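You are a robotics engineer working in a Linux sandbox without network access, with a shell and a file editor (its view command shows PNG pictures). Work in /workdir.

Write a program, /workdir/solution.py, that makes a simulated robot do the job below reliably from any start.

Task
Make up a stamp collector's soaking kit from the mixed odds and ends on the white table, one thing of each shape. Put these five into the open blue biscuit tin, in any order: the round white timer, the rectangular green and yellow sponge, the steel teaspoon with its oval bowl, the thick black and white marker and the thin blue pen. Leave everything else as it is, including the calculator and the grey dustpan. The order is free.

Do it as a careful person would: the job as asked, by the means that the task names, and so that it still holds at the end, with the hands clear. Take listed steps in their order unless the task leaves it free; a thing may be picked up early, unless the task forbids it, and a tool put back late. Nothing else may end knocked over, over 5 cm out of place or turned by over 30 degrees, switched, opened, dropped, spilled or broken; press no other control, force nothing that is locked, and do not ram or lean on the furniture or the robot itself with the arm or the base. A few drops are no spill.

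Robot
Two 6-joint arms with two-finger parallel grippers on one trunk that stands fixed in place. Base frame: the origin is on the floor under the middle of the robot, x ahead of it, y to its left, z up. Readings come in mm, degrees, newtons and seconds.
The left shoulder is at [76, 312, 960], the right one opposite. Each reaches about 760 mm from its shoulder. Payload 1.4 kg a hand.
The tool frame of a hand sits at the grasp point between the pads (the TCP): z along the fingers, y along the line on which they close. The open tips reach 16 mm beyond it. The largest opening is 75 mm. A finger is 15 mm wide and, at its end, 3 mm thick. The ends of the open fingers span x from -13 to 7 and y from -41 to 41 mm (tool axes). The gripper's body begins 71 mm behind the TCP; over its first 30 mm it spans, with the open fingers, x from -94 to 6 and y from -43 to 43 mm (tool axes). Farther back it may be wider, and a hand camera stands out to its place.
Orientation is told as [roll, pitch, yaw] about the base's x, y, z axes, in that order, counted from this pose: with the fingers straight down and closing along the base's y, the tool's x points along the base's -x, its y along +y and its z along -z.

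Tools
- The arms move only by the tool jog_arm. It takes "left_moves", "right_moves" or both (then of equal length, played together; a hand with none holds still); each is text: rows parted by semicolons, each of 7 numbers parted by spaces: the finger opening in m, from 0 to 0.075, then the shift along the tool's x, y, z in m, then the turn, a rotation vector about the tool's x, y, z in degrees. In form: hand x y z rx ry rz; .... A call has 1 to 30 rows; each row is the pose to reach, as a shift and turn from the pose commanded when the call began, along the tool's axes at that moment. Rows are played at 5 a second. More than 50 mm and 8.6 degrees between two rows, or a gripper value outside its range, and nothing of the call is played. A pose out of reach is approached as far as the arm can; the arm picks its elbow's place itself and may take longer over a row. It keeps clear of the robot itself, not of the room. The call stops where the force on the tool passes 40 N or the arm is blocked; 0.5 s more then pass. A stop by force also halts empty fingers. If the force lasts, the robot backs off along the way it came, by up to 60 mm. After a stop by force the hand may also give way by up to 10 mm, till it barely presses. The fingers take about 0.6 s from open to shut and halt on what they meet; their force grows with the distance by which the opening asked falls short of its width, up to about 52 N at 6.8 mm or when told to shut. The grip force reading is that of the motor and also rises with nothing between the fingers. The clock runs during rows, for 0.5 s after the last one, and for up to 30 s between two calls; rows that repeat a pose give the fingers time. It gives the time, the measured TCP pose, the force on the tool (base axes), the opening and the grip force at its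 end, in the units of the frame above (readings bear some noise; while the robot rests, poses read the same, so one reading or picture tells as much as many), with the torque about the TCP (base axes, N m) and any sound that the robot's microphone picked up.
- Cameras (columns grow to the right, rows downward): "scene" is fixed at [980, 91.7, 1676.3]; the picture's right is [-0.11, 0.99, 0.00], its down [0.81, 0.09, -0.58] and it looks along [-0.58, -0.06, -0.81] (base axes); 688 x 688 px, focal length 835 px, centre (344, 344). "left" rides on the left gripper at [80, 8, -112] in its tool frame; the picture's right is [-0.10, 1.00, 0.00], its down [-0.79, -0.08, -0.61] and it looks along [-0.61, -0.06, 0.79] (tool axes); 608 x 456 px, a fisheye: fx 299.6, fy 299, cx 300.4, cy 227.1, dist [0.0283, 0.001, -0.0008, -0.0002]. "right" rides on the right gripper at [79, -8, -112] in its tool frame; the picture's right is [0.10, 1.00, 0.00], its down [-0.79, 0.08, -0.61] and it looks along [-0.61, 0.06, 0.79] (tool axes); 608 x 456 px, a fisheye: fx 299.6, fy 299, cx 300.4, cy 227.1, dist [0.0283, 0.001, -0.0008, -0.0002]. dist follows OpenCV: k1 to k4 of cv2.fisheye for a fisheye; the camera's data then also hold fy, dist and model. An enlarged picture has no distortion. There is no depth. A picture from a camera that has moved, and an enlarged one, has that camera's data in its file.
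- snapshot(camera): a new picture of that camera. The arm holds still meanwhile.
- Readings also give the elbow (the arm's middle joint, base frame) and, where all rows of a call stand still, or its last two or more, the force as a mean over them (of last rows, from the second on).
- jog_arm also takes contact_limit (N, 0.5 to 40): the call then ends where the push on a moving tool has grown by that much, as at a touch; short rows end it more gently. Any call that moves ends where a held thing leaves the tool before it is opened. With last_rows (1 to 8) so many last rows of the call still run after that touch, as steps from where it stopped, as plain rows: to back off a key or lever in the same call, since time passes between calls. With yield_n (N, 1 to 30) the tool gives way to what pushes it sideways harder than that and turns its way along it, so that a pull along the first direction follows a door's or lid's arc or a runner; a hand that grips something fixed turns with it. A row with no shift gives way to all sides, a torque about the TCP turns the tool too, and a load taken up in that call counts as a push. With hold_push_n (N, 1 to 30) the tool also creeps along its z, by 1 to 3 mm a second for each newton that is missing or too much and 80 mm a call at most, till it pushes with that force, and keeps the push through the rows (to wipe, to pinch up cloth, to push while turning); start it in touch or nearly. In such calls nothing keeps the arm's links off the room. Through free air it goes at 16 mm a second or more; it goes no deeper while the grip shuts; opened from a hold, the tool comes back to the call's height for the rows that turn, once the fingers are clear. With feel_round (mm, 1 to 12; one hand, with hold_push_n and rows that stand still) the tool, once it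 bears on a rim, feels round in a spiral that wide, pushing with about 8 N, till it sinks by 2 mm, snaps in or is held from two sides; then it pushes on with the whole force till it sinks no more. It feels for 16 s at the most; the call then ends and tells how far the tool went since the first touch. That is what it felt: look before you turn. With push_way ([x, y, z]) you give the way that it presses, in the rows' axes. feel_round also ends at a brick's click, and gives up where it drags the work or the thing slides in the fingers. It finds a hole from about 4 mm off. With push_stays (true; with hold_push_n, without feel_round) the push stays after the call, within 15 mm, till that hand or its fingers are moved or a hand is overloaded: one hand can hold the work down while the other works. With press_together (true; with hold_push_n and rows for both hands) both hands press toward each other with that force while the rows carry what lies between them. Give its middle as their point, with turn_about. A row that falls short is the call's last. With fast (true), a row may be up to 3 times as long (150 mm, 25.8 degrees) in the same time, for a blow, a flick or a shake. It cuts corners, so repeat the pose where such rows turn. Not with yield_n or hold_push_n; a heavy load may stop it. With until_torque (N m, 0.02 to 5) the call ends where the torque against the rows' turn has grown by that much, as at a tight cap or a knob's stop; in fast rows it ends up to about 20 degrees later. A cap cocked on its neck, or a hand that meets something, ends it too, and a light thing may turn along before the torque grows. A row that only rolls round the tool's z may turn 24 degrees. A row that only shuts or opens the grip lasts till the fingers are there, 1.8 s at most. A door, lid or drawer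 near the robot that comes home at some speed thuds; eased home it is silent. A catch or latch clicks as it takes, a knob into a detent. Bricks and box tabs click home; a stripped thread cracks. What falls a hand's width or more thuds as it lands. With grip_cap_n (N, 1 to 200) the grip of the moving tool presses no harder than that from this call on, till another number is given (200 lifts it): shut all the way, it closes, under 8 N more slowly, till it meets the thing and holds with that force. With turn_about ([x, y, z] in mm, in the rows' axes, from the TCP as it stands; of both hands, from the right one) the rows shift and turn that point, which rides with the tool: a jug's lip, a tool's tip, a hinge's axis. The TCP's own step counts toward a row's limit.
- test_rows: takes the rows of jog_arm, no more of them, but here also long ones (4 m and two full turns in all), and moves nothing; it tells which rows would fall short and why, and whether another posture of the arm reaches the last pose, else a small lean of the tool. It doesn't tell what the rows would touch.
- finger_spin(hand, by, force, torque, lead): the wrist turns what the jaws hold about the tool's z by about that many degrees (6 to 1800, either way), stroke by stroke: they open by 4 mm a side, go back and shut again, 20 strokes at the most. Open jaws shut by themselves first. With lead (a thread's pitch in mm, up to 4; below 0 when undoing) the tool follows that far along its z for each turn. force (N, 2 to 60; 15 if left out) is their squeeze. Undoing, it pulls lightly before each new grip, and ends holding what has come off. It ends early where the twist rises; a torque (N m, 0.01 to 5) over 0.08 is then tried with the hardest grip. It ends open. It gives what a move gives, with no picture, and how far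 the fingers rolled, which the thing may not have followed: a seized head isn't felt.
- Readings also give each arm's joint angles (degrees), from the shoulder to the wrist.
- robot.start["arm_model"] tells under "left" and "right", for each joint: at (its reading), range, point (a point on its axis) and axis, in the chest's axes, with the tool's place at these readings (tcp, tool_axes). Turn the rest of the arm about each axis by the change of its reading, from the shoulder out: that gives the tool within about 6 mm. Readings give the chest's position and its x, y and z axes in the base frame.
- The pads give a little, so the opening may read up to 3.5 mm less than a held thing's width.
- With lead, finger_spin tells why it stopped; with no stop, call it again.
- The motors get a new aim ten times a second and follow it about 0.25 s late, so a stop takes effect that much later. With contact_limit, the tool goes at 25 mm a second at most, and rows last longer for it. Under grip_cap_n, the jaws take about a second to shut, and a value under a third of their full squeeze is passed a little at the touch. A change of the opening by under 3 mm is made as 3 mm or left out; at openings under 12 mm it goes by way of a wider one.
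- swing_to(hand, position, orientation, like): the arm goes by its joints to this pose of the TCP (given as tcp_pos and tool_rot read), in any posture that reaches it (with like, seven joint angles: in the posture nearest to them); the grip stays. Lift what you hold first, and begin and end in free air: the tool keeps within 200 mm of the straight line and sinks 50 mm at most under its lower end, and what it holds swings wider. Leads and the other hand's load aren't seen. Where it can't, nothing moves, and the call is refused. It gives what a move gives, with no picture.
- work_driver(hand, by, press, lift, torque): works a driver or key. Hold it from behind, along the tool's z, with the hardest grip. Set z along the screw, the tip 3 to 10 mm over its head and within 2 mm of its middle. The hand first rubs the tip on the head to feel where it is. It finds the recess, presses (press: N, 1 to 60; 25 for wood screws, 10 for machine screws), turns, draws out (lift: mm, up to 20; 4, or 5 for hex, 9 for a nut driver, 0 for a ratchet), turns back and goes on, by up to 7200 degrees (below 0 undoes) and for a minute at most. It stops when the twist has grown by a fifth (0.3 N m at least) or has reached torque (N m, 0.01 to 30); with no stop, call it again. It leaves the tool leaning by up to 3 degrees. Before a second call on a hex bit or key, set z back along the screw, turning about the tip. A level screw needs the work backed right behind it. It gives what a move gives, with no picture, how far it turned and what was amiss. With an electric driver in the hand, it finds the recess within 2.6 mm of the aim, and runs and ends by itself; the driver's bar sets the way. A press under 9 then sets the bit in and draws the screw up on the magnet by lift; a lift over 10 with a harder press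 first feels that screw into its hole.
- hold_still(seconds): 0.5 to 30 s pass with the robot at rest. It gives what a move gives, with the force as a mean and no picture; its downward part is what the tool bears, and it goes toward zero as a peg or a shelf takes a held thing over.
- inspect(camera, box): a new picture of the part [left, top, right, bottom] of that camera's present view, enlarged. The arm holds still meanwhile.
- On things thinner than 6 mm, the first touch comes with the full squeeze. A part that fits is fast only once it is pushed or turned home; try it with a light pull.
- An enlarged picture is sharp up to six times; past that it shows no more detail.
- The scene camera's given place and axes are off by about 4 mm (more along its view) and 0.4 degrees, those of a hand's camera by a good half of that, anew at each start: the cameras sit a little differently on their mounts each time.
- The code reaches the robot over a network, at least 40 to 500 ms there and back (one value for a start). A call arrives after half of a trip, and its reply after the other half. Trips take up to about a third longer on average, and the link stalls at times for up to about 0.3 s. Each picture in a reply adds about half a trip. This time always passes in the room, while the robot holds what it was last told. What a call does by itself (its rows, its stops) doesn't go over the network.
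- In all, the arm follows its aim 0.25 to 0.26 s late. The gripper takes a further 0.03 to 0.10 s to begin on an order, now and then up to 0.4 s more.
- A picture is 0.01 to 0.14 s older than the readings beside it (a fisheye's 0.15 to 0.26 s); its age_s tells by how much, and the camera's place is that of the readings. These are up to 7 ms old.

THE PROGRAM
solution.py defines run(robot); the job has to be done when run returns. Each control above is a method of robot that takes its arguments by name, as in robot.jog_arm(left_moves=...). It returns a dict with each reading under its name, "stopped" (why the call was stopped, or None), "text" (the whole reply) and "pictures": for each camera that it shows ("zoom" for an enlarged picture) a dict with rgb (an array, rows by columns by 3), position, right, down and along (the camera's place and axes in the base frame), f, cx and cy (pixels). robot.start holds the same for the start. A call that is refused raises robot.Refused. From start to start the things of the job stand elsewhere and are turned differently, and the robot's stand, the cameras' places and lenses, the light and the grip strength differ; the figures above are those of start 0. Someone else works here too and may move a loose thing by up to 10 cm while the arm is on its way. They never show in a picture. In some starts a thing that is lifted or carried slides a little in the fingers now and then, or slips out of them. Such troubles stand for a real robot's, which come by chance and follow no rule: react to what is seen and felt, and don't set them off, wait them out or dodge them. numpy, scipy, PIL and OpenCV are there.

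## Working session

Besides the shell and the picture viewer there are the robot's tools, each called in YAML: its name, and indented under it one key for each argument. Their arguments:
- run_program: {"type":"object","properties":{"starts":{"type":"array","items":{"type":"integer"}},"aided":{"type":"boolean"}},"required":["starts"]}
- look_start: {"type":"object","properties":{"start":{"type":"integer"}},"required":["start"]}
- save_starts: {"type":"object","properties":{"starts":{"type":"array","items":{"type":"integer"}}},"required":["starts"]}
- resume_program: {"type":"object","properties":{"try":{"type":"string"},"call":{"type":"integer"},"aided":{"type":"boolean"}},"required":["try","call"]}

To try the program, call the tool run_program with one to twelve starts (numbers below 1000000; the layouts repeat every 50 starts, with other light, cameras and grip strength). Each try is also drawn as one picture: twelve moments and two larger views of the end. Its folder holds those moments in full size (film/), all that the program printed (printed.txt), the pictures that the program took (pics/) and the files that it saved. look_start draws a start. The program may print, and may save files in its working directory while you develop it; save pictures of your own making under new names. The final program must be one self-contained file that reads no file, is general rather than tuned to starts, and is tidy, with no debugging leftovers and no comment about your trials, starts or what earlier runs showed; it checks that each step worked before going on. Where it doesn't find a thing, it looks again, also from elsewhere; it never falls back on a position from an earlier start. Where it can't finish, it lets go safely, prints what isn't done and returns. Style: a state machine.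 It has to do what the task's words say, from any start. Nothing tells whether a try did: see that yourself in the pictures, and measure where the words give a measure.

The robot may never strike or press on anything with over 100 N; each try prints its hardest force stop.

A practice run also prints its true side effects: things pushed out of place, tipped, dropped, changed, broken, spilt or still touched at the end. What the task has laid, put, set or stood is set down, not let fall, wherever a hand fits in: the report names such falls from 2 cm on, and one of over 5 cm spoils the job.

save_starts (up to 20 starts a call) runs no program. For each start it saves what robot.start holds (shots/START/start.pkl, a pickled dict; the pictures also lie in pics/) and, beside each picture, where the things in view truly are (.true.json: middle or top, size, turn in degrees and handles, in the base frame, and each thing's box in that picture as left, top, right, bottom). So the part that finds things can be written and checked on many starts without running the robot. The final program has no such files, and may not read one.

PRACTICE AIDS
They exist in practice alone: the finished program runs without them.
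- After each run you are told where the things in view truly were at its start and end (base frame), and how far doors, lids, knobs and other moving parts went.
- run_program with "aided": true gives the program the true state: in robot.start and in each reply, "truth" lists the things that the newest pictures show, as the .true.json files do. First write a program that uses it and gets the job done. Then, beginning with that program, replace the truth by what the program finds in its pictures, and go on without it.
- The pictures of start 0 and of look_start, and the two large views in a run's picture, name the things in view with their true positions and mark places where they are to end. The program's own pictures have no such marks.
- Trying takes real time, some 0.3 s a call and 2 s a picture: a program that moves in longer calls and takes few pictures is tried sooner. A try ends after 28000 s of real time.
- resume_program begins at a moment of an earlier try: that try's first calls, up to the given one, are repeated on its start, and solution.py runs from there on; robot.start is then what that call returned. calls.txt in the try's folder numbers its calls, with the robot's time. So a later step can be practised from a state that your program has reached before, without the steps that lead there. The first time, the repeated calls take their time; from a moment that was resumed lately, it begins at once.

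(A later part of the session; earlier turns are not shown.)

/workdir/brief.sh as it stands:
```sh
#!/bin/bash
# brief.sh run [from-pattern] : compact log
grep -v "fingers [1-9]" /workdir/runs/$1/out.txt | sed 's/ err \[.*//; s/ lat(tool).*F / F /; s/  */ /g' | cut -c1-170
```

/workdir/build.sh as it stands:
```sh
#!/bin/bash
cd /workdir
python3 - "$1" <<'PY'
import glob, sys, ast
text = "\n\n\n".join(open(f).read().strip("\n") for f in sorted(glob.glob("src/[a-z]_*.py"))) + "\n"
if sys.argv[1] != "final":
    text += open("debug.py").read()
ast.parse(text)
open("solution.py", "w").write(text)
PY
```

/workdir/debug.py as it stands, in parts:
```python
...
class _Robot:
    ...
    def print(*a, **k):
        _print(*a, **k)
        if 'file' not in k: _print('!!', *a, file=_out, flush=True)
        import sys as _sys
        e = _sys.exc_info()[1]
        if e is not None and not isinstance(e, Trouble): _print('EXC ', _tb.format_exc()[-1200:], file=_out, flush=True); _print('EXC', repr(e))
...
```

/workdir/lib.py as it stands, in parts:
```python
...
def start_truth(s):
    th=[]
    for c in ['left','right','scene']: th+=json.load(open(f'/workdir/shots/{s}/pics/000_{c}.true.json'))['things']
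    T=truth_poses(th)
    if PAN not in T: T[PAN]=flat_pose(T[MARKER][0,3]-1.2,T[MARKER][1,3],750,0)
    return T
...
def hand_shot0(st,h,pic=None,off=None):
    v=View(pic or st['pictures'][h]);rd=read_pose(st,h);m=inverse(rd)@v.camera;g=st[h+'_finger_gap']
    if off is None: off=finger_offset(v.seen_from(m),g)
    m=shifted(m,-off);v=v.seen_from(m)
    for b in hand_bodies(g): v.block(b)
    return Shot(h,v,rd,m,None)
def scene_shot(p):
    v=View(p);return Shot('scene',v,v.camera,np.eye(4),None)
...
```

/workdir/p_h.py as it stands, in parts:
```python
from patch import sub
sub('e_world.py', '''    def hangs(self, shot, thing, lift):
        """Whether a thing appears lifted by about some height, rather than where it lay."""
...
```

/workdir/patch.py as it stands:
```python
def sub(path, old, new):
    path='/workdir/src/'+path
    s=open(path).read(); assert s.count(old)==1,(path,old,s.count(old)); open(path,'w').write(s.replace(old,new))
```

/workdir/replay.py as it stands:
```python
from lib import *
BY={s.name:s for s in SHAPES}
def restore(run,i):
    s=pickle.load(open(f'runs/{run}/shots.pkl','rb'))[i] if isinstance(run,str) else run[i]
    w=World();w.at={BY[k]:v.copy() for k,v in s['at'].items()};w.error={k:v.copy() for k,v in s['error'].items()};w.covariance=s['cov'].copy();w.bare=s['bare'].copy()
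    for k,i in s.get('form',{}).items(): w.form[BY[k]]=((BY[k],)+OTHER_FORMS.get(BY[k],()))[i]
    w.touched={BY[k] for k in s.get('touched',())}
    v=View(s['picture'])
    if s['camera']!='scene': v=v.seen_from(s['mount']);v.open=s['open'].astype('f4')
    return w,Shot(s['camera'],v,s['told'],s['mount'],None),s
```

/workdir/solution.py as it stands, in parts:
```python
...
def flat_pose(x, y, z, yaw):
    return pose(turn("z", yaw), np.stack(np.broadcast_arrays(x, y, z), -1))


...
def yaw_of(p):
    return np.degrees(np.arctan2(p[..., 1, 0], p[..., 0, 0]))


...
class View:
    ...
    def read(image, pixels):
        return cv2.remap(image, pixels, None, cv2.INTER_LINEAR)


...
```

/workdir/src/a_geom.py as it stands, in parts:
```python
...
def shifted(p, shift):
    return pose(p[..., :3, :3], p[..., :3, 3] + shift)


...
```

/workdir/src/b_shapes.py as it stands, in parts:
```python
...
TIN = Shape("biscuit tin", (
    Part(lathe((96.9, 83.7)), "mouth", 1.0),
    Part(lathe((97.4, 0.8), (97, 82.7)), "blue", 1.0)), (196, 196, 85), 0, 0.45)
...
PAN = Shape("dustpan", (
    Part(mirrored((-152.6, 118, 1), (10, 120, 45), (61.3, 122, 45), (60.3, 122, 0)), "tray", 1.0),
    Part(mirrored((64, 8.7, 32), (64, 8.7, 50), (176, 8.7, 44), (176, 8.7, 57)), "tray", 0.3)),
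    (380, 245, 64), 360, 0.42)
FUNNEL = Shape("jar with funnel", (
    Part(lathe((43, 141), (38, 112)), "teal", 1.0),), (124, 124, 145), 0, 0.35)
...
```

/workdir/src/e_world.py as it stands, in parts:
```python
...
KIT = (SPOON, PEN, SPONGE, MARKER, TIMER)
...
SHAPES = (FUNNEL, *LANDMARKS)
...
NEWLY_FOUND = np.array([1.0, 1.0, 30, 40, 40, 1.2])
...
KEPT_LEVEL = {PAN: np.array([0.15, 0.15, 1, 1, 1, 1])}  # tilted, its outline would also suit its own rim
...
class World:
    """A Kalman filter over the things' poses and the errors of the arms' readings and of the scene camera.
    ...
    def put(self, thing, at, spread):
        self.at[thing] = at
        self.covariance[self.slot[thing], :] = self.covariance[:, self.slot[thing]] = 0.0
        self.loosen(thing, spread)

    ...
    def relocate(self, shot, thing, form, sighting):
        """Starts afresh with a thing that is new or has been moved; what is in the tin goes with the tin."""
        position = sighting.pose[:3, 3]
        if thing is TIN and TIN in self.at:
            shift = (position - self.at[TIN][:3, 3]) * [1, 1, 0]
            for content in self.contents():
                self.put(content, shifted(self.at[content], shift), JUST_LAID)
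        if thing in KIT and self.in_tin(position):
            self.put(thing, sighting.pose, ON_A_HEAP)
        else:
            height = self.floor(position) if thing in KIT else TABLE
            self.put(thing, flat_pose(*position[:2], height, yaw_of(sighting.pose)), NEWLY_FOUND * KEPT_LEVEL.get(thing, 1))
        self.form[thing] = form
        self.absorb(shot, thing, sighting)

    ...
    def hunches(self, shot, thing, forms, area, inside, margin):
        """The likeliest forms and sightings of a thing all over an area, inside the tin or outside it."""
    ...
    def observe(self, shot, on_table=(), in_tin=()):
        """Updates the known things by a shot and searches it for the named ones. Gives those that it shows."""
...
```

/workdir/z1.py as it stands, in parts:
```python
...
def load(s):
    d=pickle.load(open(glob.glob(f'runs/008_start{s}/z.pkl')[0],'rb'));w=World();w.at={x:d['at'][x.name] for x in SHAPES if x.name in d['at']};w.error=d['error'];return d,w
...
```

```bash
cd /workdir && sort -n /tmp/f0.txt /tmp/f1.txt | cut -c1-260; ps aux | grep test_false | head -3; free -m
```

```text
 0 bis2 dus3 pen1 spo3 mar3 tim3
 1 bis5 dus5 pen4 spo7 mar6 tim6 | TOP right marker form0 0.52/1.0 | right marker form0 0.52/1.0 [506. 175.]
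 2 bis6 dus9 pen4 spo6 mar6 tim6
 3 bis4 dus4 pen5 spo5 mar4 tim5
 4 bis3 dus4 pen3 spo2 mar2 tim2 | TOP left sponge form1 0.42/0.9
 5 bis8 dus9 pen7 spo8 mar8 tim9
 6 bis7 dus11 pen7 spo9 mar8 tim7 | right pen form0 0.45/0.5 [ 455. -255.] | TOP left marker form0 0.48/1.0
 7 bis7 dus7 pen7 spo8 mar7 tim7 | TOP left timer form1 0.66/1.0
 8 bis4 dus6 pen4 spo6 mar5 tim5
 9 bis4 dus5 pen5 spo6 mar4 tim5
10 bis2 dus5 pen4 spo4 mar3 tim4
11 bis4 dus7 pen3 spo5 mar5 tim5
12 bis4 dus4 pen4 spo4 mar4 tim3
13 bis7 dus8 pen6 spo8 mar8 tim8
14 bis5 dus10 pen5 spo3 mar4 tim4
15 bis3 dus5 pen2 spo4 mar4 tim4 | TOP right marker form0 0.47/1.0 | right marker form0 0.54/0.6 [573.  27.] | TOP left marker form0 0.51/0.9 | left marker form0 0.51/0.9 [424.  73.]
16 bis3 dus3 pen5 spo2 mar2 tim2 | TOP right sponge form0 0.88/0.4
17 bis1 dus4 pen2 spo2 mar2 tim3 | TOP right marker form0 0.49/1.0
18 bis2 dus1 pen4 spo2 mar2 tim1 | right pen form0 0.57/0.4 [463. 239.]
19 bis3 dus6 pen2 spo3 mar3 tim4
20 bis9 dus11 pen9 spo8 mar9 tim9
21 bis3 dus5 pen2 spo4 mar4 tim6 | TOP right marker form0 0.50/1.0
22 bis4 dus6 pen3 spo6 mar4 tim5
23 bis4 dus5 pen4 spo7 mar6 tim5
24 bis2 dus1 pen2 spo2 mar2 tim1 | TOP left sponge form0 0.94/0.4
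25 bis1 dus4 pen1 spo3 mar2 tim2 | TOP right sponge form0 0.91/0.3
26 bis7 dus7 pen6 spo6 mar6 tim6 | scene timer form0 0.63/0.7 [781. -15.]
27 bis3 dus3 pen3 spo4 mar5 tim4 | TOP left sponge form1 0.48/0.7
28 bis5 dus6 pen5 spo6 mar5 tim5 | TOP left sponge form0 0.42/0.7
29 bis5 dus5 pen6 spo5 mar6 tim4 | TOP left sponge form0 0.96/0.4
30 bis1 dus4 pen4 spo2 mar1 tim2
31 bis5 dus5 pen4 spo6 mar5 tim6
32 bis5 dus6 pen4 spo5 mar5 tim6 | TOP left sponge form1 0.45/0.8
33 bis8 dus9 pen8 spo9 mar8 tim9
34 bis3 dus7 pen4 spo2 mar2 tim2
35 bis1 dus4 pen1 spo2 mar2 tim2 | TOP left sponge form0 0.51/0.5
36 bis8 dus10 pen7 spo9 mar8 tim9
37 bis6 dus7 pen7 spo5 mar6 tim6
38 bis4 dus4 pen-- spo6 mar4 tim5
39 bis3 dus3 pen-- spo3 mar4 tim4
40 bis6 dus8 pen6 spo7 mar6 tim7
41 bis8 dus9 pen9 spo9 mar8 tim10
42 bis4 dus7 pen5 spo2 mar3 tim3 | TOP right sponge form0 0.58/0.4
43 bis3 dus3 pen1 spo5 mar4 tim4 | TOP left timer form1 0.66/1.0
44 bis6 dus7 pen7 spo6 mar6 tim6
45 bis8 dus7 pen10 spo4 mar5 tim4 | scene marker form0 0.51/1.0 [419. 226.]
agent    16099  0.0  0.0   4320  2620 ?        S    01:06   0:00 grep test_false
               total        used        free      shared  buff/cache   available
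Mem:            3984         858        2936          13         445        3126
Swap:              0           0           0
```

```bash
cd /workdir && python3 - <<'EOF'
from patch import sub
sub('e_world.py','''            self.put(thing, flat_pose(*position[:2], height, yaw_of(sighting.pose)), NEWLY_FOUND * KEPT_LEVEL.get(thing, 1))
''','''            level = flat_pose(*position[:2], height, yaw_of(sighting.pose))
            self.put(thing, level, NEWLY_FOUND * KEPT_LEVEL.get(thing, 1))
''')
EOF
awk 'length>120' src/*.py; sleep 45; tail -n2 /tmp/f0.txt /tmp/f1.txt | cut -c1-200; ./build.sh && python3 -c "import ast;ast.parse(open('solution.py').read())"
```

```text
==> /tmp/f0.txt <==
44 bis6 dus7 pen7 spo6 mar6 tim6
46 bis12 dus16 pen12 spo10 mar12 tim11

==> /tmp/f1.txt <==
47 bis7 dus10 pen9 spo5 mar6 tim6 | scene marker form0 0.50/1.0 [375. 233.]
49 bis6 dus7 pen6 spo6 mar7 tim7 | TOP right marker form0 0.48/1.0
```

run_program:
  starts: [192,242,295,345,337,387,392,395,445,495]
  aided: true

```text
start 192: the program ran to its end; ended at 518 s after 372 calls; force stops 0; side effects: none; picture: runs/054_start192/film.png
truly, at the start (base frame, mm): kitchen timer middle [628.0, 180.0, 771.0], turned -90.0 degrees; biscuit tin top [688.0, -150.0, 754.0], turned -90.0 degrees; sponge middle [611.0, 75.0, 770.0]; marker pen middle [688.0, 120.0, 763.0], turned -90.0 degrees; teaspoon middle [465.0, -121.0, 757.0], turned 66.0 degrees; pen middle [674.0, -279.0, 755.0], turned 3.0 degrees
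truly, at the end (base frame, mm): kitchen timer middle [687.0, -112.0, 803.0], turned -60.0 degrees; biscuit tin top [689.0, -125.0, 754.0], turned -90.0 degrees; sponge middle [686.0, -105.0, 770.0]; marker pen middle [699.0, -182.0, 764.0], turned 9.0 degrees; teaspoon middle [700.0, -158.0, 761.0], turned 15.0 degrees; pen middle [766.0, -285.0, 755.0], turned 3.0 degrees
truly, parts that move: dial turns from 0 (shut) to 355 (open) degrees: 0 at the start, 0 to 0.1 on the way, 0.1 at the end
aim, pen: it isn't seen as it was from above
lift, pen: not held: the fingers stand at 0 mm
choose, pen: no way to grip it and to lay it down
choose, pen: no way to grip it and to lay it down
choose, pen: no way to grip it and to lay it down
choose, pen: no way to grip it and to lay it down
choose, pen: no way to grip it and to lay it down
choose, pen: no way to grip it and to lay it down
Not in the tin: pen

start 242: the program ran to its end; ended at 434 s after 346 calls; force stops 0; side effects: none; picture: runs/054_start242/film.png
truly, at the start (base frame, mm): kitchen timer middle [628.0, 180.0, 771.0], turned -90.0 degrees; biscuit tin top [688.0, -150.0, 754.0], turned -90.0 degrees; sponge middle [611.0, 75.0, 770.0]; marker pen middle [688.0, 120.0, 763.0], turned -90.0 degrees; teaspoon middle [465.0, -121.0, 757.0], turned 66.0 degrees; pen middle [674.0, -279.0, 755.0], turned 3.0 degrees
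truly, at the end (base frame, mm): kitchen timer middle [685.0, -118.0, 803.0], turned -79.0 degrees; biscuit tin top [687.0, -150.0, 754.0], turned -90.0 degrees; sponge middle [671.0, -119.0, 770.0]; marker pen middle [698.0, -207.0, 762.0], turned 11.0 degrees; teaspoon middle [704.0, -176.0, 761.0], turned 13.0 degrees; pen middle [688.0, -164.0, 759.0], turned 13.0 degrees
truly, parts that move: dial turns from 0 (shut) to 355 (open) degrees: 0 at the start, 0 to 0 on the way, 0 at the end
All five things are in the tin.

start 295: the program ran to its end; ended at 430 s after 345 calls; force stops 0; side effects: none; picture: runs/054_start295/film.png
truly, at the start (base frame, mm): kitchen timer middle [653.0, 230.0, 771.0], turned -90.0 degrees; biscuit tin top [698.0, -124.0, 754.0], turned -79.0 degrees; sponge middle [636.0, 125.0, 770.0]; marker pen middle [713.0, 170.0, 763.0], turned -90.0 degrees; teaspoon middle [473.0, -70.0, 757.0], turned -124.0 degrees; pen middle [501.0, -237.0, 755.0], turned 142.0 degrees
truly, at the end (base frame, mm): kitchen timer middle [688.0, -93.0, 803.0], turned -70.0 degrees; biscuit tin top [700.0, -123.0, 754.0], turned -79.0 degrees; sponge middle [705.0, -86.0, 770.0]; marker pen middle [722.0, -173.0, 763.0], turned 22.0 degrees; teaspoon middle [706.0, -157.0, 761.0], turned -164.0 degrees; pen middle [709.0, -133.0, 759.0], turned -164.0 degrees
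truly, parts that move: dial turns from 0 (shut) to 355 (open) degrees: 0 at the start, 0 to 0.1 on the way, 0.1 at the end
set_down, teaspoon: the hand met something 44 mm early
aim, timer: it isn't seen as it was from above
All five things are in the tin.

start 345: the program ran to its end; ended at 486 s after 362 calls; force stops 0; side effects: none; picture: runs/054_start345/film.png
truly, at the start (base frame, mm): kitchen timer middle [653.0, 230.0, 771.0], turned -90.0 degrees; biscuit tin top [698.0, -124.0, 754.0], turned -79.0 degrees; sponge middle [636.0, 125.0, 770.0]; marker pen middle [713.0, 170.0, 763.0], turned -90.0 degrees; teaspoon middle [473.0, -70.0, 757.0], turned -124.0 degrees; pen middle [501.0, -237.0, 755.0], turned 142.0 degrees
truly, at the end (base frame, mm): kitchen timer middle [689.0, -96.0, 803.0], turned -92.0 degrees; biscuit tin top [696.0, -124.0, 754.0], turned -80.0 degrees; sponge middle [674.0, -99.0, 770.0]; marker pen middle [712.0, -174.0, 762.0], turned 17.0 degrees; teaspoon middle [706.0, -156.0, 761.0], turned -170.0 degrees; pen middle [701.0, -137.0, 758.0], turned -166.0 degrees
truly, parts that move: dial turns from 0 (shut) to 355 (open) degrees: 0 at the start, 0 to 0 on the way, 0 at the end
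aim, pen: it isn't seen as it was from above
set_down, sponge: the hand met something 11 mm early
All five things are in the tin.

start 337: the program ran to its end; ended at 589 s after 454 calls; force stops 0; side effects: none; picture: runs/054_start337/film.png
truly, at the start (base frame, mm): kitchen timer middle [655.0, 230.0, 771.0], turned -90.0 degrees; biscuit tin top [691.0, -87.0, 754.0], turned -77.0 degrees; sponge middle [638.0, 125.0, 770.0]; marker pen middle [715.0, 170.0, 763.0], turned -90.0 degrees; teaspoon middle [478.0, -198.0, 757.0], turned 121.0 degrees; pen middle [617.0, -411.0, 755.0], turned 77.0 degrees
truly, at the end (base frame, mm): kitchen timer middle [662.0, -109.0, 778.0], turned -75.0 degrees; biscuit tin top [673.0, -94.0, 754.0], turned -76.0 degrees; sponge middle [652.0, -45.0, 787.0]; marker pen middle [695.0, -147.0, 762.0], turned 21.0 degrees; teaspoon middle [670.0, -129.0, 761.0], turned -156.0 degrees; pen middle [683.0, -72.0, 759.0], turned 9.0 degrees
truly, parts that move: dial turns from 0 (shut) to 355 (open) degrees: 0 at the start, 0 to 0.4 on the way, 0.4 at the end
lift, marker: not held: the fingers stand at 0 mm
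lift, marker: not held: the fingers stand at 0 mm
reach_in, marker: the left arm was stopped: stopped in row 3 (left hand): the held thing left the tool; the commanded pose is now the measured one
carry, marker: the left arm was stopped: stopped in row 2 (left hand): the held thing left the tool; the commanded pose is now the measured one
carry, timer: the right arm was stopped: stopped in row 1 (right hand): the held thing left the tool; the commanded pose is now the measured one
All five things are in the tin.

start 387: the program ran to its end; ended at 498 s after 348 calls; force stops 0; side effects: none; picture: runs/054_start387/film.png
truly, at the start (base frame, mm): kitchen timer middle [655.0, 230.0, 771.0], turned -90.0 degrees; biscuit tin top [691.0, -87.0, 754.0], turned -77.0 degrees; sponge middle [638.0, 125.0, 770.0]; marker pen middle [715.0, 170.0, 763.0], turned -90.0 degrees; teaspoon middle [478.0, -198.0, 757.0], turned 121.0 degrees; pen middle [617.0, -411.0, 755.0], turned 77.0 degrees
truly, at the end (base frame, mm): kitchen timer middle [671.0, -68.0, 806.0], turned -84.0 degrees; biscuit tin top [691.0, -87.0, 754.0], turned -77.0 degrees; sponge middle [685.0, -62.0, 773.0]; marker pen middle [714.0, -132.0, 763.0], turned 24.0 degrees; teaspoon middle [695.0, -119.0, 761.0], turned -164.0 degrees; pen middle [703.0, -92.0, 759.0], turned 18.0 degrees
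truly, parts that move: dial turns from 0 (shut) to 355 (open) degrees: 0 at the start, 0 to 0 on the way, 0 at the end
approach, teaspoon: not where it was
set_down, sponge: the hand met something 19 mm early
All five things are in the tin.

start 392: the program ran to its end; ended at 493 s after 359 calls; force stops 0; side effects: sponge was let fall 2 cm into its place; picture: runs/054_start392/film.png
truly, at the start (base frame, mm): kitchen timer middle [628.0, 180.0, 771.0], turned -90.0 degrees; biscuit tin top [688.0, -150.0, 754.0], turned -90.0 degrees; sponge middle [611.0, 75.0, 770.0]; marker pen middle [688.0, 120.0, 763.0], turned -90.0 degrees; teaspoon middle [465.0, -121.0, 757.0], turned 66.0 degrees; pen middle [674.0, -279.0, 755.0], turned 3.0 degrees
truly, at the end (base frame, mm): kitchen timer middle [685.0, -119.0, 803.0], turned -73.0 degrees; biscuit tin top [687.0, -150.0, 754.0], turned -90.0 degrees; sponge middle [686.0, -116.0, 770.0]; marker pen middle [703.0, -202.0, 762.0], turned 14.0 degrees; teaspoon middle [694.0, -181.0, 761.0], turned 18.0 degrees; pen middle [686.0, -163.0, 759.0], turned 13.0 degrees
truly, parts that move: dial turns from 0 (shut) to 355 (open) degrees: 0 at the start, 0 to 0.1 on the way, 0.1 at the end
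lift, timer: the left arm was stopped: stopped in row 2 (left hand): the held thing left the tool; the commanded pose is now the measured one
All five things are in the tin.

start 395: the program ran to its end; ended at 497 s after 351 calls; force stops 0; side effects: none; picture: runs/054_start395/film.png
truly, at the start (base frame, mm): kitchen timer middle [653.0, 230.0, 771.0], turned -90.0 degrees; biscuit tin top [698.0, -124.0, 754.0], turned -79.0 degrees; sponge middle [636.0, 125.0, 770.0]; marker pen middle [713.0, 170.0, 763.0], turned -90.0 degrees; teaspoon middle [473.0, -70.0, 757.0], turned -124.0 degrees; pen middle [501.0, -237.0, 755.0], turned 142.0 degrees
truly, at the end (base frame, mm): kitchen timer middle [695.0, -143.0, 783.0], turned -96.0 degrees; biscuit tin top [698.0, -127.0, 754.0], turned -78.0 degrees; sponge middle [689.0, -74.0, 787.0]; marker pen middle [716.0, -181.0, 763.0], turned 18.0 degrees; teaspoon middle [705.0, -159.0, 761.0], turned -168.0 degrees; pen middle [699.0, -133.0, 760.0], turned -162.0 degrees
truly, parts that move: dial turns from 0 (shut) to 355 (open) degrees: 0 at the start, 0 to 0.1 on the way, 0.1 at the end
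aim, pen: it isn't seen as it was from above
All five things are in the tin.

start 445: the program ran to its end; ended at 515 s after 335 calls; force stops 0; side effects: none; picture: runs/054_start445/film.png
truly, at the start (base frame, mm): kitchen timer middle [653.0, 230.0, 771.0], turned -90.0 degrees; biscuit tin top [698.0, -124.0, 754.0], turned -79.0 degrees; sponge middle [636.0, 125.0, 770.0]; marker pen middle [713.0, 170.0, 763.0], turned -90.0 degrees; teaspoon middle [473.0, -70.0, 757.0], turned -124.0 degrees; pen middle [501.0, -237.0, 755.0], turned 142.0 degrees
truly, at the end (base frame, mm): kitchen timer middle [651.0, -155.0, 785.0], turned -102.0 degrees; sponge middle [688.0, -69.0, 787.0]; marker pen middle [708.0, -132.0, 763.0], turned -174.0 degrees; teaspoon middle [706.0, -161.0, 764.0], turned -168.0 degrees; pen middle [697.0, -121.0, 758.0], turned -175.0 degrees
truly, parts that move: dial turns from 0 (shut) to 355 (open) degrees: 0 at the start, 0 to 0.4 on the way, 0.4 at the end
All five things are in the tin.

start 495: the program ran to its end; ended at 448 s after 358 calls; force stops 0; side effects: none; picture: runs/054_start495/film.png
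truly, at the start (base frame, mm): kitchen timer middle [653.0, 230.0, 771.0], turned -90.0 degrees; biscuit tin top [698.0, -124.0, 754.0], turned -79.0 degrees; sponge middle [636.0, 125.0, 770.0]; marker pen middle [713.0, 170.0, 763.0], turned -90.0 degrees; teaspoon middle [473.0, -70.0, 757.0], turned -124.0 degrees; pen middle [501.0, -237.0, 755.0], turned 142.0 degrees
truly, at the end (base frame, mm): kitchen timer middle [724.0, -164.0, 778.0], turned -63.0 degrees; biscuit tin top [697.0, -124.0, 754.0], turned -79.0 degrees; sponge middle [681.0, -67.0, 787.0]; marker pen middle [702.0, -126.0, 764.0], turned 17.0 degrees; teaspoon middle [701.0, -163.0, 761.0], turned -163.0 degrees; pen middle [693.0, -104.0, 760.0], turned -174.0 degrees
truly, parts that move: dial turns from 0 (shut) to 355 (open) degrees: 0 at the start, 0 to 0 on the way, 0 at the end
set_down, sponge: the hand met something 15 mm early
All five things are in the tin.
```

```bash
cd /workdir && ./brief.sh 054_start192 | head -90
```

```text
[0] SURVEY teaspoon
 reloc jar with funnel [ 774. -368. 750.] was None 0.54/1.0 
 reloc biscuit tin [ 684. -146. 751.] was None 0.86/1.0 
 reloc sponge [604. 79. 751.] was None 1.00/1.0 
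 reloc timer [625. 181. 750.] was None 0.95/1.0 
 reloc marker [687. 119. 750.] was None 0.96/1.0 
 reloc pen [ 674. -280. 750.] was None 0.85/0.6 
 reloc dustpan [689. 116. 751.] was None 0.61/0.9 
 look#0 scene +jar 0.54/1.0 +bisc0.86/1.0 +spon1.00/1.0 +time0.95/1.0 +mark0.96/1.0 +pen0.85/0.6 +dust0.63/0.9
 reloc teaspoon [ 467. -123. 750.] was None 0.76/1.0 zoom
 look#1 right +bisc0.99/0.6 +pen0.98/0.3 +teas0.76/1.0
 look#2 left 
[1] CHOOSE teaspoon
 grip teaspoon right cost 0.8 TIN xyz [ 465. -130. 766.] post [28. 30. 43.] slack 154 bank 0 open 34 standoff 0
[1] APPROACH teaspoon
 travel miss [ 0.4 0.5 0.3 -0.7 -1.4 -4.8] goal post [ 16. 394. 16. 26. 29. 47.] slack 154 now [ 16. 393. 21. 27. 28. 46.] J [16.4, 29.8, 0.0, 108.2, 15.1, 62.1, -46.3]
 look#3 right +bisc0.92/0.7 +spon0.58/0.6 +time0.92/0.7 +dust0.83/0.4 +teas0.79/0.9
[3] AIM teaspoon
 lower 14/14 8/9 8/5 4/4 2/2 -> left -0.5 F [-2.3, -0.5, 2.1] at [ 464. -131. 788.]
 look#4 right +bisc0.91/0.6 -spon0.52/0.4 +time0.92/0.4 -mark0.25/0.3 +dust0.91/0.5 +teas0.68/1.0
[9] GRIP teaspoon
 lower 6/9 8/7 4/4 5/4 0/4 0/4 -> left 0.0 F [-9.8, -4.1, 10.8] at [ 463. -130. 766.]
 fingers 0.0 -> 5.8 force 31.9 moved [10.2 3.6 0.4]
[16] LIFT teaspoon
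 held [ 0.1 3.1 0.1 0.1 -0.6 0.1] match 0.87 shown 0.40 n 9 gap 5.8
 look#5 right +bisc0.92/0.7 +spon0.56/0.7 -mark0.37/0.3 +dust0.75/0.5
[19] CARRY teaspoon
 travel miss [-0.1 -0.1 -0.3 -0.6 -0.8 0.4] goal post [ 14. 562. 63. 45. -11. 10.] slack 9 now [ 14. 563. 63. 45. -11. 11.] J [14.2, 64.5, 0.0, 38.8, 31.7, 100.8, -10.6]
 held [0. 0. 0. 0. 0. 0.] match 0.59 shown 0.16 n 9 gap 5.8
 look#6 right +bisc0.77/0.6 +mark0.75/0.8 +dust0.56/0.5
 place cost 2.6 fall 2 [ -2. -34. 0.] xyz [ 689. -183. 771.] post [44. -9. 8.] slack 27
[22] SET_DOWN teaspoon
 lower 17/0 11/16 12/16 4/16 17/16 15/16 13/11 2/6 10/5 1/4 1/4 -> left 0.6 F [-10.3, -2.2, 2.2] at [ 691. -183. 772.]
[34] VERIFY teaspoon
 look#7 right +bisc0.80/0.8 +spon0.69/0.3 +mark0.78/0.8 +pen1.00/0.2 +dust0.58/0.5 -teas0.82/0.4
 look#8 scene +bisc0.79/1.0 +spon0.87/1.0 +time0.95/0.9 +mark0.96/1.0 -pen0.42/1.0 +dust0.54/0.9 -teas0.40/0.7
[39] CHOOSE teaspoon
 grip pen right cost 1.6 TIN xyz [ 659. -285. 767.] post [40. 12. -5.] slack 51 bank 12 open 34 standoff 0
[39] APPROACH pen
 travel miss [-0. 0.2 -0.1 -1. -1.3 -3. ] goal post [ -0. 512. 67. 40. 9. -4.] slack 51 now [ -0. 512. 70. 40. 9. -4.] J [-0.2, 48.3, 0.0, 66.7, 24.5, 81.5, 3.7]
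 look#9 right +bisc0.82/0.9 +spon0.61/0.4 +mark0.66/0.7 +pen0.98/0.9 +dust0.58/0.4
[41] AIM pen
 lower -12/0 16/16 11/16 17/16 16/16 16/16 13/11 6/6 5/4 4/4 -> left -0.7 F [-4.2, -0.2, 2.7] at [ 657. -285. 785.]
 reloc pen [ 768. -287. 749.] was [ 675. -282. 750.] 0.73/1.0 zoom
 look#10 right -bisc0.86/0.6 +pen0.73/1.0
!! aim, pen: it isn't seen as it was from above
[53] RECOVER pen
 reloc pen [ 769. -289. 750.] was [ 675. -282. 750.] 0.96/1.0 
 look#11 right +bisc0.86/0.8 +spon0.67/0.4 +mark0.70/0.7 +pen0.96/1.0 +dust0.66/0.5 -teas0.05/0.4
[59] CHOOSE pen
 travel miss [ 0.1 1.2 0.1 -2.7 -0.7 -6.9] goal post [-40. 300. 230. 10. -0. 0.] slack 36 now [-40. 299. 237. 11. 1. -0.] J [-40.0, 3.5, 0.0, 89.7, 75.7, 89.4, 0.3]
 grip timer left cost 0.4 RELAY xyz [629. 175. 776.] post [ 29. -18. -29.] slack 32 bank 0 open 75 standoff 0
[60] APPROACH timer
 travel miss [-0.3 0. -0.1 2. -4.3 -1.2] goal post [ -9. 530. 57. 29. -18. -29.] slack 22 now [ -9. 528. 59. 29. -18. -29.] J [8.7, 56.7, 0.0, 52.1, 42.1, 72.2, -29.2]
 look#12 left +bisc0.70/0.5 +spon0.79/0.8 +time0.86/1.0 -mark0.61/0.3 +dust0.64/0.6
[62] AIM timer
 lower 2/5 3/4 4/4 5/2 -> left -2.9 F [9.2, -0.6, 0.2] at [628. 178. 837.]
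 look#13 left +bisc0.70/0.4 +spon0.76/0.7 +time0.97/1.0 +mark0.77/0.2 -dust0.51/0.6
[67] GRIP timer
 lower 15/16 11/16 13/14 11/9 1/4 4/4 7/4 -> left -1.1 F [7.2, -0.1, -0.1] at [627. 179. 775.]
 fingers 0.0 -> 61.1 force 31.2 moved [-0.2 1.2 -1.7]
[75] LIFT timer
 held [0. 0. 0. 0. 0. 0.] match 0.67 shown 0.63 n 7 gap 61.1
 look#14 left +bisc0.73/0.5 +spon0.78/0.9 +mark0.92/0.3 -dust0.61/0.4
[78] CARRY timer
 travel miss [ 0.1 0.3 -0. -1.1 1.1 -2.8] goal post [-43. 526. 21. 26. 21. 38.] slack 31 now [-43. 527. 23. 26. 21. 38.] J [43.0, 58.9, 0.0, 55.6, 39.2, 111.0, 37.7]
 held [0. 0. 0. 0. 0. 0.] match 0.55 shown 0.62 n 7 gap 61.1
 look#15 left +spon0.60/1.0 +dust0.76/0.6
 place cost 0.3 fall 0 RELAY xyz [496. -68. 772.] post [26. 23. 39.] slack 35
[82] SET_DOWN timer
 lower 19/16 8/11 14/8 -0/4 3/4 3/4 1/4 0/4 -> left -0.5 F [2.1, -3.2, 3.0] at [497. -69. 772.]
[92] VERIFY timer
 look#16 left +bisc0.88/0.6 +spon0.64/0.8 +time0.81/1.0 +dust0.80/0.6
[96] CHOOSE timer
 grip sponge left cost 4.5 RELAY xyz [609. 78. 782.] post [ 25. -42. -71.] slack 24 bank 12 open 75 standoff 0
[96] APPROACH sponge
 travel miss [ 0.5 0.5 0.4 -1.5 1. -4.6] goal post [-13. 537. 18. 23. -44. -73.] slack 16 now [-13. 538. 22. 23. -45. -73.] J [12.9, 64.0, 0.0, 45.7, 46.9, 45.4, -73.1]
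 look#17 left +bisc0.57/0.8 +spon0.79/1.0 +time0.74/0.6 +mark0.88/0.4 +dust0.81/0.4
[100] AIM sponge
 lower 21/8 -> left -2.2 F [-3.0, 1.2, -0.6] at [604. 79. 813.]
 look#18 left +bisc0.69/0.7 +spon0.67/1.0 +time0.97/0.4 +mark0.68/0.6 +dust0.87/0.4
 look#19 left +bisc0.73/0.7 +spon0.68/1.0 +time0.90/0.3 +mark0.70/0.5 +dust0.84/0.4
[104] GRIP sponge
 lower 2/13 7/12 10/9 5/5 0/4 6/4 2/2 -> left 0.4 F [-3.4, 0.3, 1.6] at [607. 79. 783.]
 fingers 0.0 -> 45.8 force 5.2 moved [ 1.1 -0.9 -1.3]
[112] LIFT sponge
 held [0. 0. 0. 0. 0. 0.] match 0.22 shown 0.86 n 11 gap 45.4
 look#20 left -bisc0.49/0.6 +time0.76/0.6 +mark0.87/0.4 +dust0.83/0.4
[115] CARRY sponge
 travel miss [ 0.3 0.7 0.1 -2.7 1.5 -3.6] goal post [-51. 563. -2. 43. 17. 20.] slack 16 now [-51. 564. 1. 44. 17. 20.] J [50.5, 68.0, 0.0, 46.0, 22.0, 106.9, 19.6]
```

View /workdir/runs/054_start192/film.png

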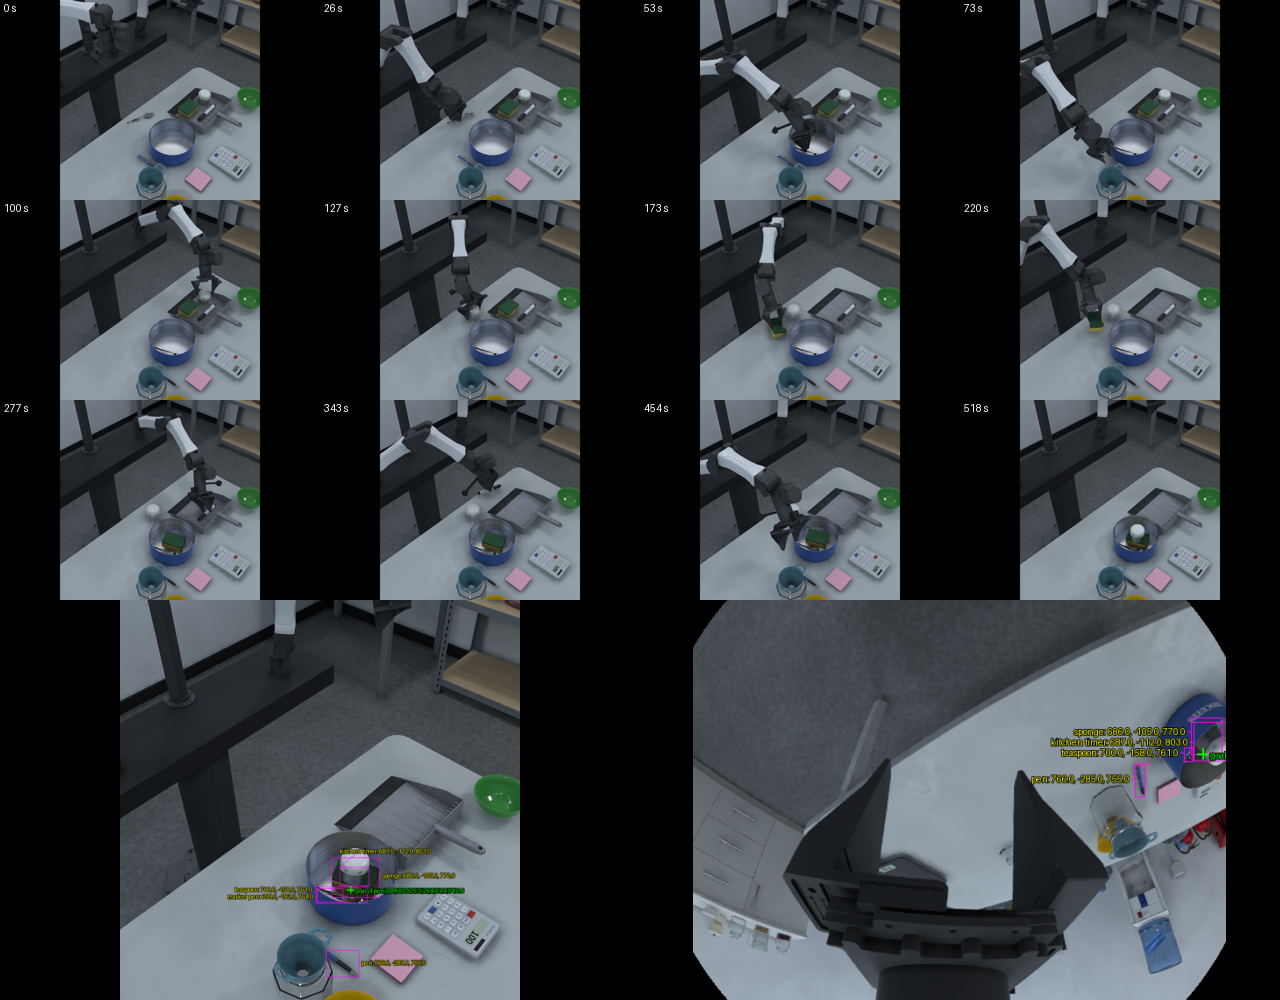

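```bash
cd /workdir && grep -n "pen" runs/054_start192/out.txt | grep -E "grip pen|APPROACH" ; awk '/grip pen right/{n++} n>=2' runs/054_start192/out.txt | cut -c1-230 | head -60
```

```text
40:   grip pen right cost 1.6 TIN xyz [ 659. -285.  767.] post [40. 12. -5.] slack 51 bank 12 open 34 standoff 0
41:[39] APPROACH pen
194:   grip pen right cost 17.6 TIN xyz [ 727. -282.  767.] post [ 47. -13.  10.] slack 4 bank -16 open 22 standoff 0
195:[262] APPROACH pen
   grip pen right cost 17.6 TIN xyz [ 727. -282.  767.] post [ 47. -13.  10.] slack 4 bank -16 open 22 standoff 0
[262] APPROACH pen
   travel miss [-0.5  0.1 -0.  -0.2 -1.5 -2.1] goal post [  4. 498. 131.  48. -14.  13.] slack 52 now [  4. 498. 133.  48. -14.  13.] J [4.2, 40.4, 0.0, 67.6, 24.0, 103.9, -13.1]
   look#38 right +bisc0.93/0.7 +spon0.95/0.7 -mark0.75/0.2 +pen0.96/1.0 +dust0.79/0.5 -teas0.01/0.5 err [ 3.7 -0.2 -0.1 -4.3  0.7 -2.6] TRUE tin [687.0, -149.0, 792.0]
[264] AIM pen
   lower -12/0 16/16 16/16 14/16 12/16 21/16 16/16 15/16 17/16 9/16 13/16 11/11 8/7 8/4 -> left 0.7 lat(tool) [ 0.5 -0.8 -0.1] rot [0.1 0.  0. ] F [8.8, 1.6, -1.4] at [ 727. -283.  787.]
   look#39 right +bisc0.75/0.4 +pen0.66/0.8 err [ 4.1 -0.2  0.6 -1.3 -9.9 -4.2] TRUE tin [689.0, -141.0, 792.0]
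   look#40 right -bisc0.74/0.3 +pen0.55/1.0 err [ 4.3 -0.3  0.5 -1.8 -9.3 -4.6] TRUE tin [689.0, -136.0, 792.0]
   look#41 right -bisc0.69/0.4 +pen0.67/1.0 err [ 4.5 -0.3  0.5 -1.6 -8.7 -4.9] TRUE tin [689.0, -129.0, 792.0]
[284] GRIP pen
   lower -2/7 6/8 4/6 2/4 0/4 0/4 -1/4 -0/4 0/4 1/-17 -> left 7.9 lat(tool) [ 2.7  1.1 -3.2] rot [-0.3  1.  -0.1] F [-8.4, -1.3, 2.2] at [ 725. -282.  775.]
   fingers 0.0 -> 0.0 force 9.2 moved [-5.1 -1.9 -1.2]
[295] LIFT pen
!! lift, pen: not held: the fingers stand at 0 mm
[295] RECOVER pen
   fingers 0.0 -> 0.0 force 9.7 moved [0. 0. 0.]
   fingers 23 -> 23.0 force 0.2 moved [-2.1  0.1 -1.9]
   fingers 75.0 -> 74.9 force 0.1 moved [0.  1.2 3. ]
   reloc pen [ 767. -306.  750.] was None 0.97/1.0 
   look#42 right +bisc0.91/0.7 +spon0.88/0.5 +dust0.73/0.4 -teas0.00/0.4 +pen0.97/1.0 err [  3.6  -0.7   0.1  -5.5 -25.4  -4.2] TRUE tin [688.0, -126.0, 792.0]
[301] CHOOSE pen
!! choose, pen: no way to grip it and to lay it down
[301] RECOVER pen
   fingers 75.0 -> 74.9 force 0.0 moved [ 0.1 -0.2  0.1]
   fingers 75.0 -> 74.9 force 0.0 moved [0.  0.  0.1]
   fingers 75.0 -> 74.9 force 0.1 moved [0.  0.  0.1]
   reloc pen [ 766. -306.  750.] was None 0.97/1.0 
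   look#43 right +bisc0.92/0.7 +spon0.87/0.5 +dust0.69/0.4 -teas0.00/0.0 +pen0.97/1.0 err [  3.6  -0.7   0.   -6.  -25.9  -4.2] TRUE tin [688.0, -126.0, 792.0]
[306] CHOOSE pen
!! choose, pen: no way to grip it and to lay it down
[306] RECOVER pen
   fingers 75.0 -> 74.9 force 0.0 moved [ 0.1 -0.3  0. ]
   fingers 75.0 -> 74.9 force 0.1 moved [0.  0.2 0.3]
   fingers 75.0 -> 74.9 force 0.0 moved [ 0. -0.  0.]
   reloc pen [ 766. -307.  750.] was None 0.97/1.0 
   look#44 right +bisc0.91/0.7 +spon0.86/0.5 +dust0.58/0.4 -teas0.00/0.0 +pen0.97/1.0 err [  3.6  -0.8  -0.1  -6.3 -26.   -4.1] TRUE tin [688.0, -126.0, 792.0]
[311] CHOOSE pen
!! choose, pen: no way to grip it and to lay it down
[311] RECOVER pen
   fingers 75.0 -> 74.9 force 0.1 moved [ 0.1 -0.1  0.3]
   fingers 75.0 -> 74.9 force 0.0 moved [0.1 0.  0. ]
   fingers 75.0 -> 74.9 force 0.0 moved [0.  0.1 0. ]
   reloc pen [ 766. -307.  750.] was None 0.96/1.0 
   look#45 right +bisc0.91/0.7 +spon0.87/0.5 +dust0.62/0.4 -teas0.00/0.0 +pen0.96/1.0 err [  3.6  -0.8  -0.1  -6.6 -26.   -4. ] TRUE tin [688.0, -126.0, 792.0]
[316] CHOOSE pen
!! choose, pen: no way to grip it and to lay it down
[316] RECOVER pen
   fingers 75.0 -> 74.9 force 0.1 moved [ 0.1 -0.   0.1]
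   fingers 75.0 -> 74.9 force 0.0 moved [0. 0. 0.]
   fingers 75.0 -> 74.9 force 0.1 moved [0. 0. 0.]
   reloc pen [ 767. -307.  750.] was None 0.97/1.0 
   look#46 right +bisc0.92/0.7 +spon0.89/0.5 +dust0.69/0.4 -teas0.00/0.0 +pen0.97/1.0 err [  3.6  -0.8  -0.2  -6.7 -26.   -4. ] TRUE tin [688.0, -126.0, 792.0]
[321] CHOOSE pen
!! choose, pen: no way to grip it and to lay it down
[321] RECOVER pen
   fingers 75.0 -> 74.9 force 0.1 moved [ 0.1 -0.  -0.1]
   fingers 75.0 -> 74.9 force 0.1 moved [0.  0.1 0.1]
   fingers 75.0 -> 74.9 force 0.1 moved [0.  0.  0.1]
   reloc pen [ 766. -307.  750.] was None 0.97/1.0 
   look#47 right +bisc0.93/0.7 +spon0.88/0.5 +dust0.69/0.4 -teas0.00/0.0 +pen0.97/1.0 err [  3.6  -0.9  -0.2  -6.8 -26.   -4. ] TRUE tin [688.0, -126.0, 792.0]
```

```bash
cd /workdir && cat test_plan.py; cat > mk_worlds.py <<'EOF'
from replay import *
part=int(sys.argv[1]); W={}
for s in range(part,50,2):
    st=pickle.load(open(f'shots/{s}/start.pkl','rb')); T=start_truth(s); w=World()
    def search(shot,thing,area,inside):
        for f,g in w.hunches(shot,thing,(thing,),area,inside,0):
            w.relocate(shot,thing,f,g); return True
        return False
    w.search=search
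    sh=scene_shot(st['pictures']['scene']); w.observe(sh,SHAPES[:-1])
    shift=(T[TIN]-w.at[TIN])[:3,3]*[1,1,0]
    at={k.name:T[k] for k in (TIN,*KIT)}
    for k in (PAN,FUNNEL):
        if k in w.at: at[k.name]=shifted(w.at[k],shift)
    w.observe(hand_shot0(st,'right')); w.observe(hand_shot0(st,'left'))
    W[s]=(at,w.bare)
pickle.dump(W,open(f'worlds{part}.pkl','wb'))
EOF
(OMP_NUM_THREADS=1 python3 mk_worlds.py 0 & OMP_NUM_THREADS=1 python3 mk_worlds.py 1; wait); python3 - <<'EOF'
import pickle,numpy as np
W={**pickle.load(open('/workdir/worlds0.pkl','rb')),**pickle.load(open('/workdir/worlds1.pkl','rb'))}
for s in sorted(W):
    a=W[s][0]; f=lambda k:(a[k][:2,3].round().astype(int).tolist() if k in a else None)
    print(s,'tin',f('biscuit tin'),'jar',f('jar with funnel'),'pen',f('pen'),round(np.degrees(np.arctan2(a['pen'][1,0],a['pen'][0,0]))),'spoon',f('teaspoon'),round(np.degrees(np.arctan2(a['teaspoon'][1,0],a['teaspoon'][0,0]))),'pan',f('dustpan'))
EOF
```

```text
from lib import *
import os
def world0(s):
    f=f'/tmp/w{s}.pkl'
    if not os.path.exists(f):
        st=pickle.load(open(f'shots/{s}/start.pkl','rb'));w=World()
        for sh in (scene_shot(st['pictures']['scene']),hand_shot0(st,'right'),hand_shot0(st,'left')): w.observe(sh,[x for x in SHAPES[:-1] if x not in w.at])
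        pickle.dump(({k.name:v for k,v in w.at.items()},w.error,w.bare),open(f,'wb'))
    at,err,bare=pickle.load(open(f,'rb'));w=World();w.at={x:at[x.name] for x in SHAPES if x.name in at};w.error=err;w.bare=bare
    T=start_truth(s);w.at[SPOON]=T[SPOON]
    for x in (PEN,SPOON):
        m=np.zeros(bare.shape,'u1');cv2.fillConvexPoly(m,cv2.convexHull(((body(x,w.at[x])[:,1::-1]-WORK_AREA[0][::-1])/4).astype('i')),1)
        w.bare|=(cv2.dilate(m,np.ones((9,9)))>0)&(cv2.morphologyEx(bare.astype('u1'),cv2.MORPH_CLOSE,np.ones((15,15)))>0)
    return w
if __name__=='__main__':
  exec(os.environ.get('X',''))
  for s in map(int,sys.argv[1:]):
    w=world0(s);exec(os.environ.get('W',''));t0=time.time();c=w.at[TIN][:3,3];tin=flat_pose(*c[:2],754,bearing('right',c))
    o=f'{s:2d} r{np.hypot(c[0]-60,c[1]+300):.0f}'
    im=np.dstack([cv2.resize(w.bare.astype('u1')*90,None,fx=2,fy=2)]*3)
    def dr(x,col):
        for part in w.form[x].parts: cv2.polylines(im,[cv2.convexHull(((apply(w.at[x],part.points)[:,1::-1]-WORK_AREA[0][::-1])/2).astype('i'))],True,col)
    for x in w.at: dr(x,(160,160,160))
    for x,col in zip(KIT,[(255,80,0),(255,255,255),(0,255,0),(0,0,255),(0,255,255)]):
        o+=' | '+x.name[:3]
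        for k in range(2):
            m=plan_move(w,x,True,k==0)
            if m is None: o+=' FAIL';break
            g,tt=m;p=plan_place(w,g.side,x,g.held,tt);ps=posture(g.side,g.tool)
            pitch=np.degrees(np.arcsin(abs(g.held[0,2])));bank=np.degrees(np.arcsin(g.tool[2,1]))
            o+=f' {g.side[0].upper()}{g.cost:.0f}'+f'>{p.cost:.0f}'*tt
            w.at[x]=p.at;dr(x,col)
            if tt: q=apply(inverse(tin),w.at[x][None,:3,3])[0];o+=' f%.0f(%.0f,%.0f,%.0f)b%.0f'%(p.fall,*q,np.degrees(np.arcsin(p.tool[2,1])));break
    print(o,'%.0fs'%(time.time()-t0),flush=True);cv2.putText(im,str(s),(2,12),0,.4,(0,255,0));cv2.imwrite(f'/tmp/plan{s:02d}.png',im[:,40:-40])
0 tin [603, -73] jar [721, -281] pen [397, -261] -35 spoon [418, -23] -89 pan [572, 219]
1 tin [622, -109] jar [777, -322] pen [629, -390] 176 spoon [426, -134] -94 pan [650, 139]
2 tin [585, -114] jar [675, -324] pen [414, -298] -148 spoon [350, -142] 88 pan [615, 169]
3 tin [594, -137] jar [678, -323] pen [457, -334] -146 spoon [379, -77] -22 pan [591, 170]
4 tin [571, -156] jar [677, -370] pen [392, -386] -72 spoon [395, -206] 82 pan [583, 121]
5 tin [683, -128] jar [775, -323] pen [527, -442] 101 spoon [463, -66] 7 pan [653, 124]
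6 tin [600, -119] jar [679, -372] pen [463, -321] 94 spoon [372, -230] 128 pan [596, 116]
7 tin [650, -148] jar [778, -324] pen [625, -402] -16 spoon [468, -155] -165 pan [648, 121]
8 tin [612, -158] jar [728, -372] pen [450, -327] 60 spoon [470, -165] 88 pan [667, 116]
9 tin [668, -100] jar [727, -323] pen [525, -355] 115 spoon [519, -69] 99 pan [671, 169]
10 tin [617, -150] jar [677, -372] pen [431, -259] -170 spoon [381, -2] -81 pan [618, 115]
11 tin [529, -249] jar [726, -373] pen [460, -452] -176 spoon [449, -42] 178 pan [559, 116]
12 tin [528, -123] jar [727, -324] pen [455, -351] -72 spoon [389, -222] -85 pan [598, 126]
13 tin [667, -131] jar [727, -373] pen [538, -448] 118 spoon [417, -210] -151 pan [637, 117]
14 tin [645, -122] jar [776, -324] pen [602, -403] -29 spoon [466, -265] -87 pan [654, 127]
15 tin [591, -186] jar [725, -375] pen [451, -459] -35 spoon [387, -96] -96 pan [576, 119]
16 tin [577, -142] jar [677, -371] pen [544, -353] -134 spoon [368, -42] 110 pan [581, 120]
17 tin [606, -100] jar [675, -324] pen [511, -358] 83 spoon [410, -189] -141 pan [611, 169]
18 tin [543, -147] jar [675, -373] pen [327, -400] -91 spoon [358, -85] -64 pan [517, 117]
19 tin [638, -125] jar [725, -373] pen [542, -390] 78 spoon [419, -231] -163 pan [670, 117]
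20 tin [705, -91] jar [777, -322] pen [520, -267] 13 spoon [469, -99] -59 pan [677, 167]
21 tin [550, -147] jar [674, -324] pen [482, -391] 119 spoon [393, -175] -94 pan [554, 122]
22 tin [582, -130] jar [726, -323] pen [542, -364] -68 spoon [396, -155] -55 pan [599, 128]
23 tin [644, -164] jar [776, -371] pen [454, -458] -23 spoon [452, -242] 96 pan [651, 93]
24 tin [600, -148] jar [726, -324] pen [442, -365] 135 spoon [403, -236] 19 pan [604, 121]
25 tin [581, -108] jar [677, -324] pen [466, -328] -84 spoon [360, -161] 146 pan [618, 167]
26 tin [564, -164] jar [679, -370] pen [383, -303] 100 spoon [354, -150] 115 pan [595, 122]
27 tin [603, -79] jar None pen [383, -308] 52 spoon [433, -88] -77 pan [584, 169]
28 tin [564, -99] jar [676, -324] pen [385, -367] 107 spoon [338, -99] 71 pan [596, 170]
29 tin [586, -160] jar [675, -374] pen [461, -411] 13 spoon [417, -271] 94 pan [622, 119]
30 tin [648, -115] jar None pen [512, -314] 5 spoon [449, -68] 114 pan [666, 169]
31 tin [603, -171] jar [675, -374] pen [440, -313] 112 spoon [417, -69] -91 pan [609, 119]
32 tin [569, -95] jar [675, -325] pen [373, -303] -36 spoon [347, -170] -88 pan [594, 169]
33 tin [596, -74] jar [727, -273] pen [613, -282] -75 spoon [403, 31] -106 pan [638, 220]
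34 tin [624, -80] jar [725, -324] pen [474, -302] 100 spoon [385, 21] -91 pan [648, 169]
35 tin [614, -74] jar [725, -274] pen [549, -317] -106 spoon [408, -141] -80 pan [604, 179]
36 tin [556, -54] jar [677, -271] pen [396, -288] -59 spoon [367, -143] -25 pan [605, 216]
37 tin [691, -87] jar [776, -323] pen [616, -411] 77 spoon [478, -198] 121 pan [716, 169]
38 tin [638, -113] jar None pen [581, -341] 100 spoon [431, -36] 160 pan [665, 171]
39 tin [519, -101] jar None pen [549, -350] 135 spoon [379, -80] -90 pan [573, 170]
40 tin [590, -141] jar [678, -373] pen [400, -247] 106 spoon [366, -27] 114 pan [614, 116]
41 tin [589, -50] jar [675, -274] pen [346, -247] 100 spoon [385, -96] 13 pan [593, 219]
42 tin [688, -150] jar [777, -372] pen [674, -278] 3 spoon [465, -121] 66 pan [691, 119]
43 tin [615, -134] jar [727, -373] pen [504, -422] -76 spoon [425, -60] -153 pan [632, 119]
44 tin [594, -100] jar [678, -324] pen [463, -250] 12 spoon [384, 49] 66 pan [592, 169]
45 tin [698, -124] jar [778, -322] pen [500, -238] 142 spoon [473, -70] -124 pan [713, 169]
46 tin [650, -73] jar [775, -275] pen [598, -323] 42 spoon [503, -15] 85 pan [654, 197]
47 tin [646, -92] jar [726, -323] pen [564, -378] -154 spoon [405, -86] -89 pan [667, 170]
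48 tin [550, -141] jar [676, -325] pen [426, -407] -147 spoon [410, -92] 87 pan [551, 132]
49 tin [601, -226] jar [776, -375] pen [574, -430] -168 spoon [453, -142] -89 pan [619, 119]
```

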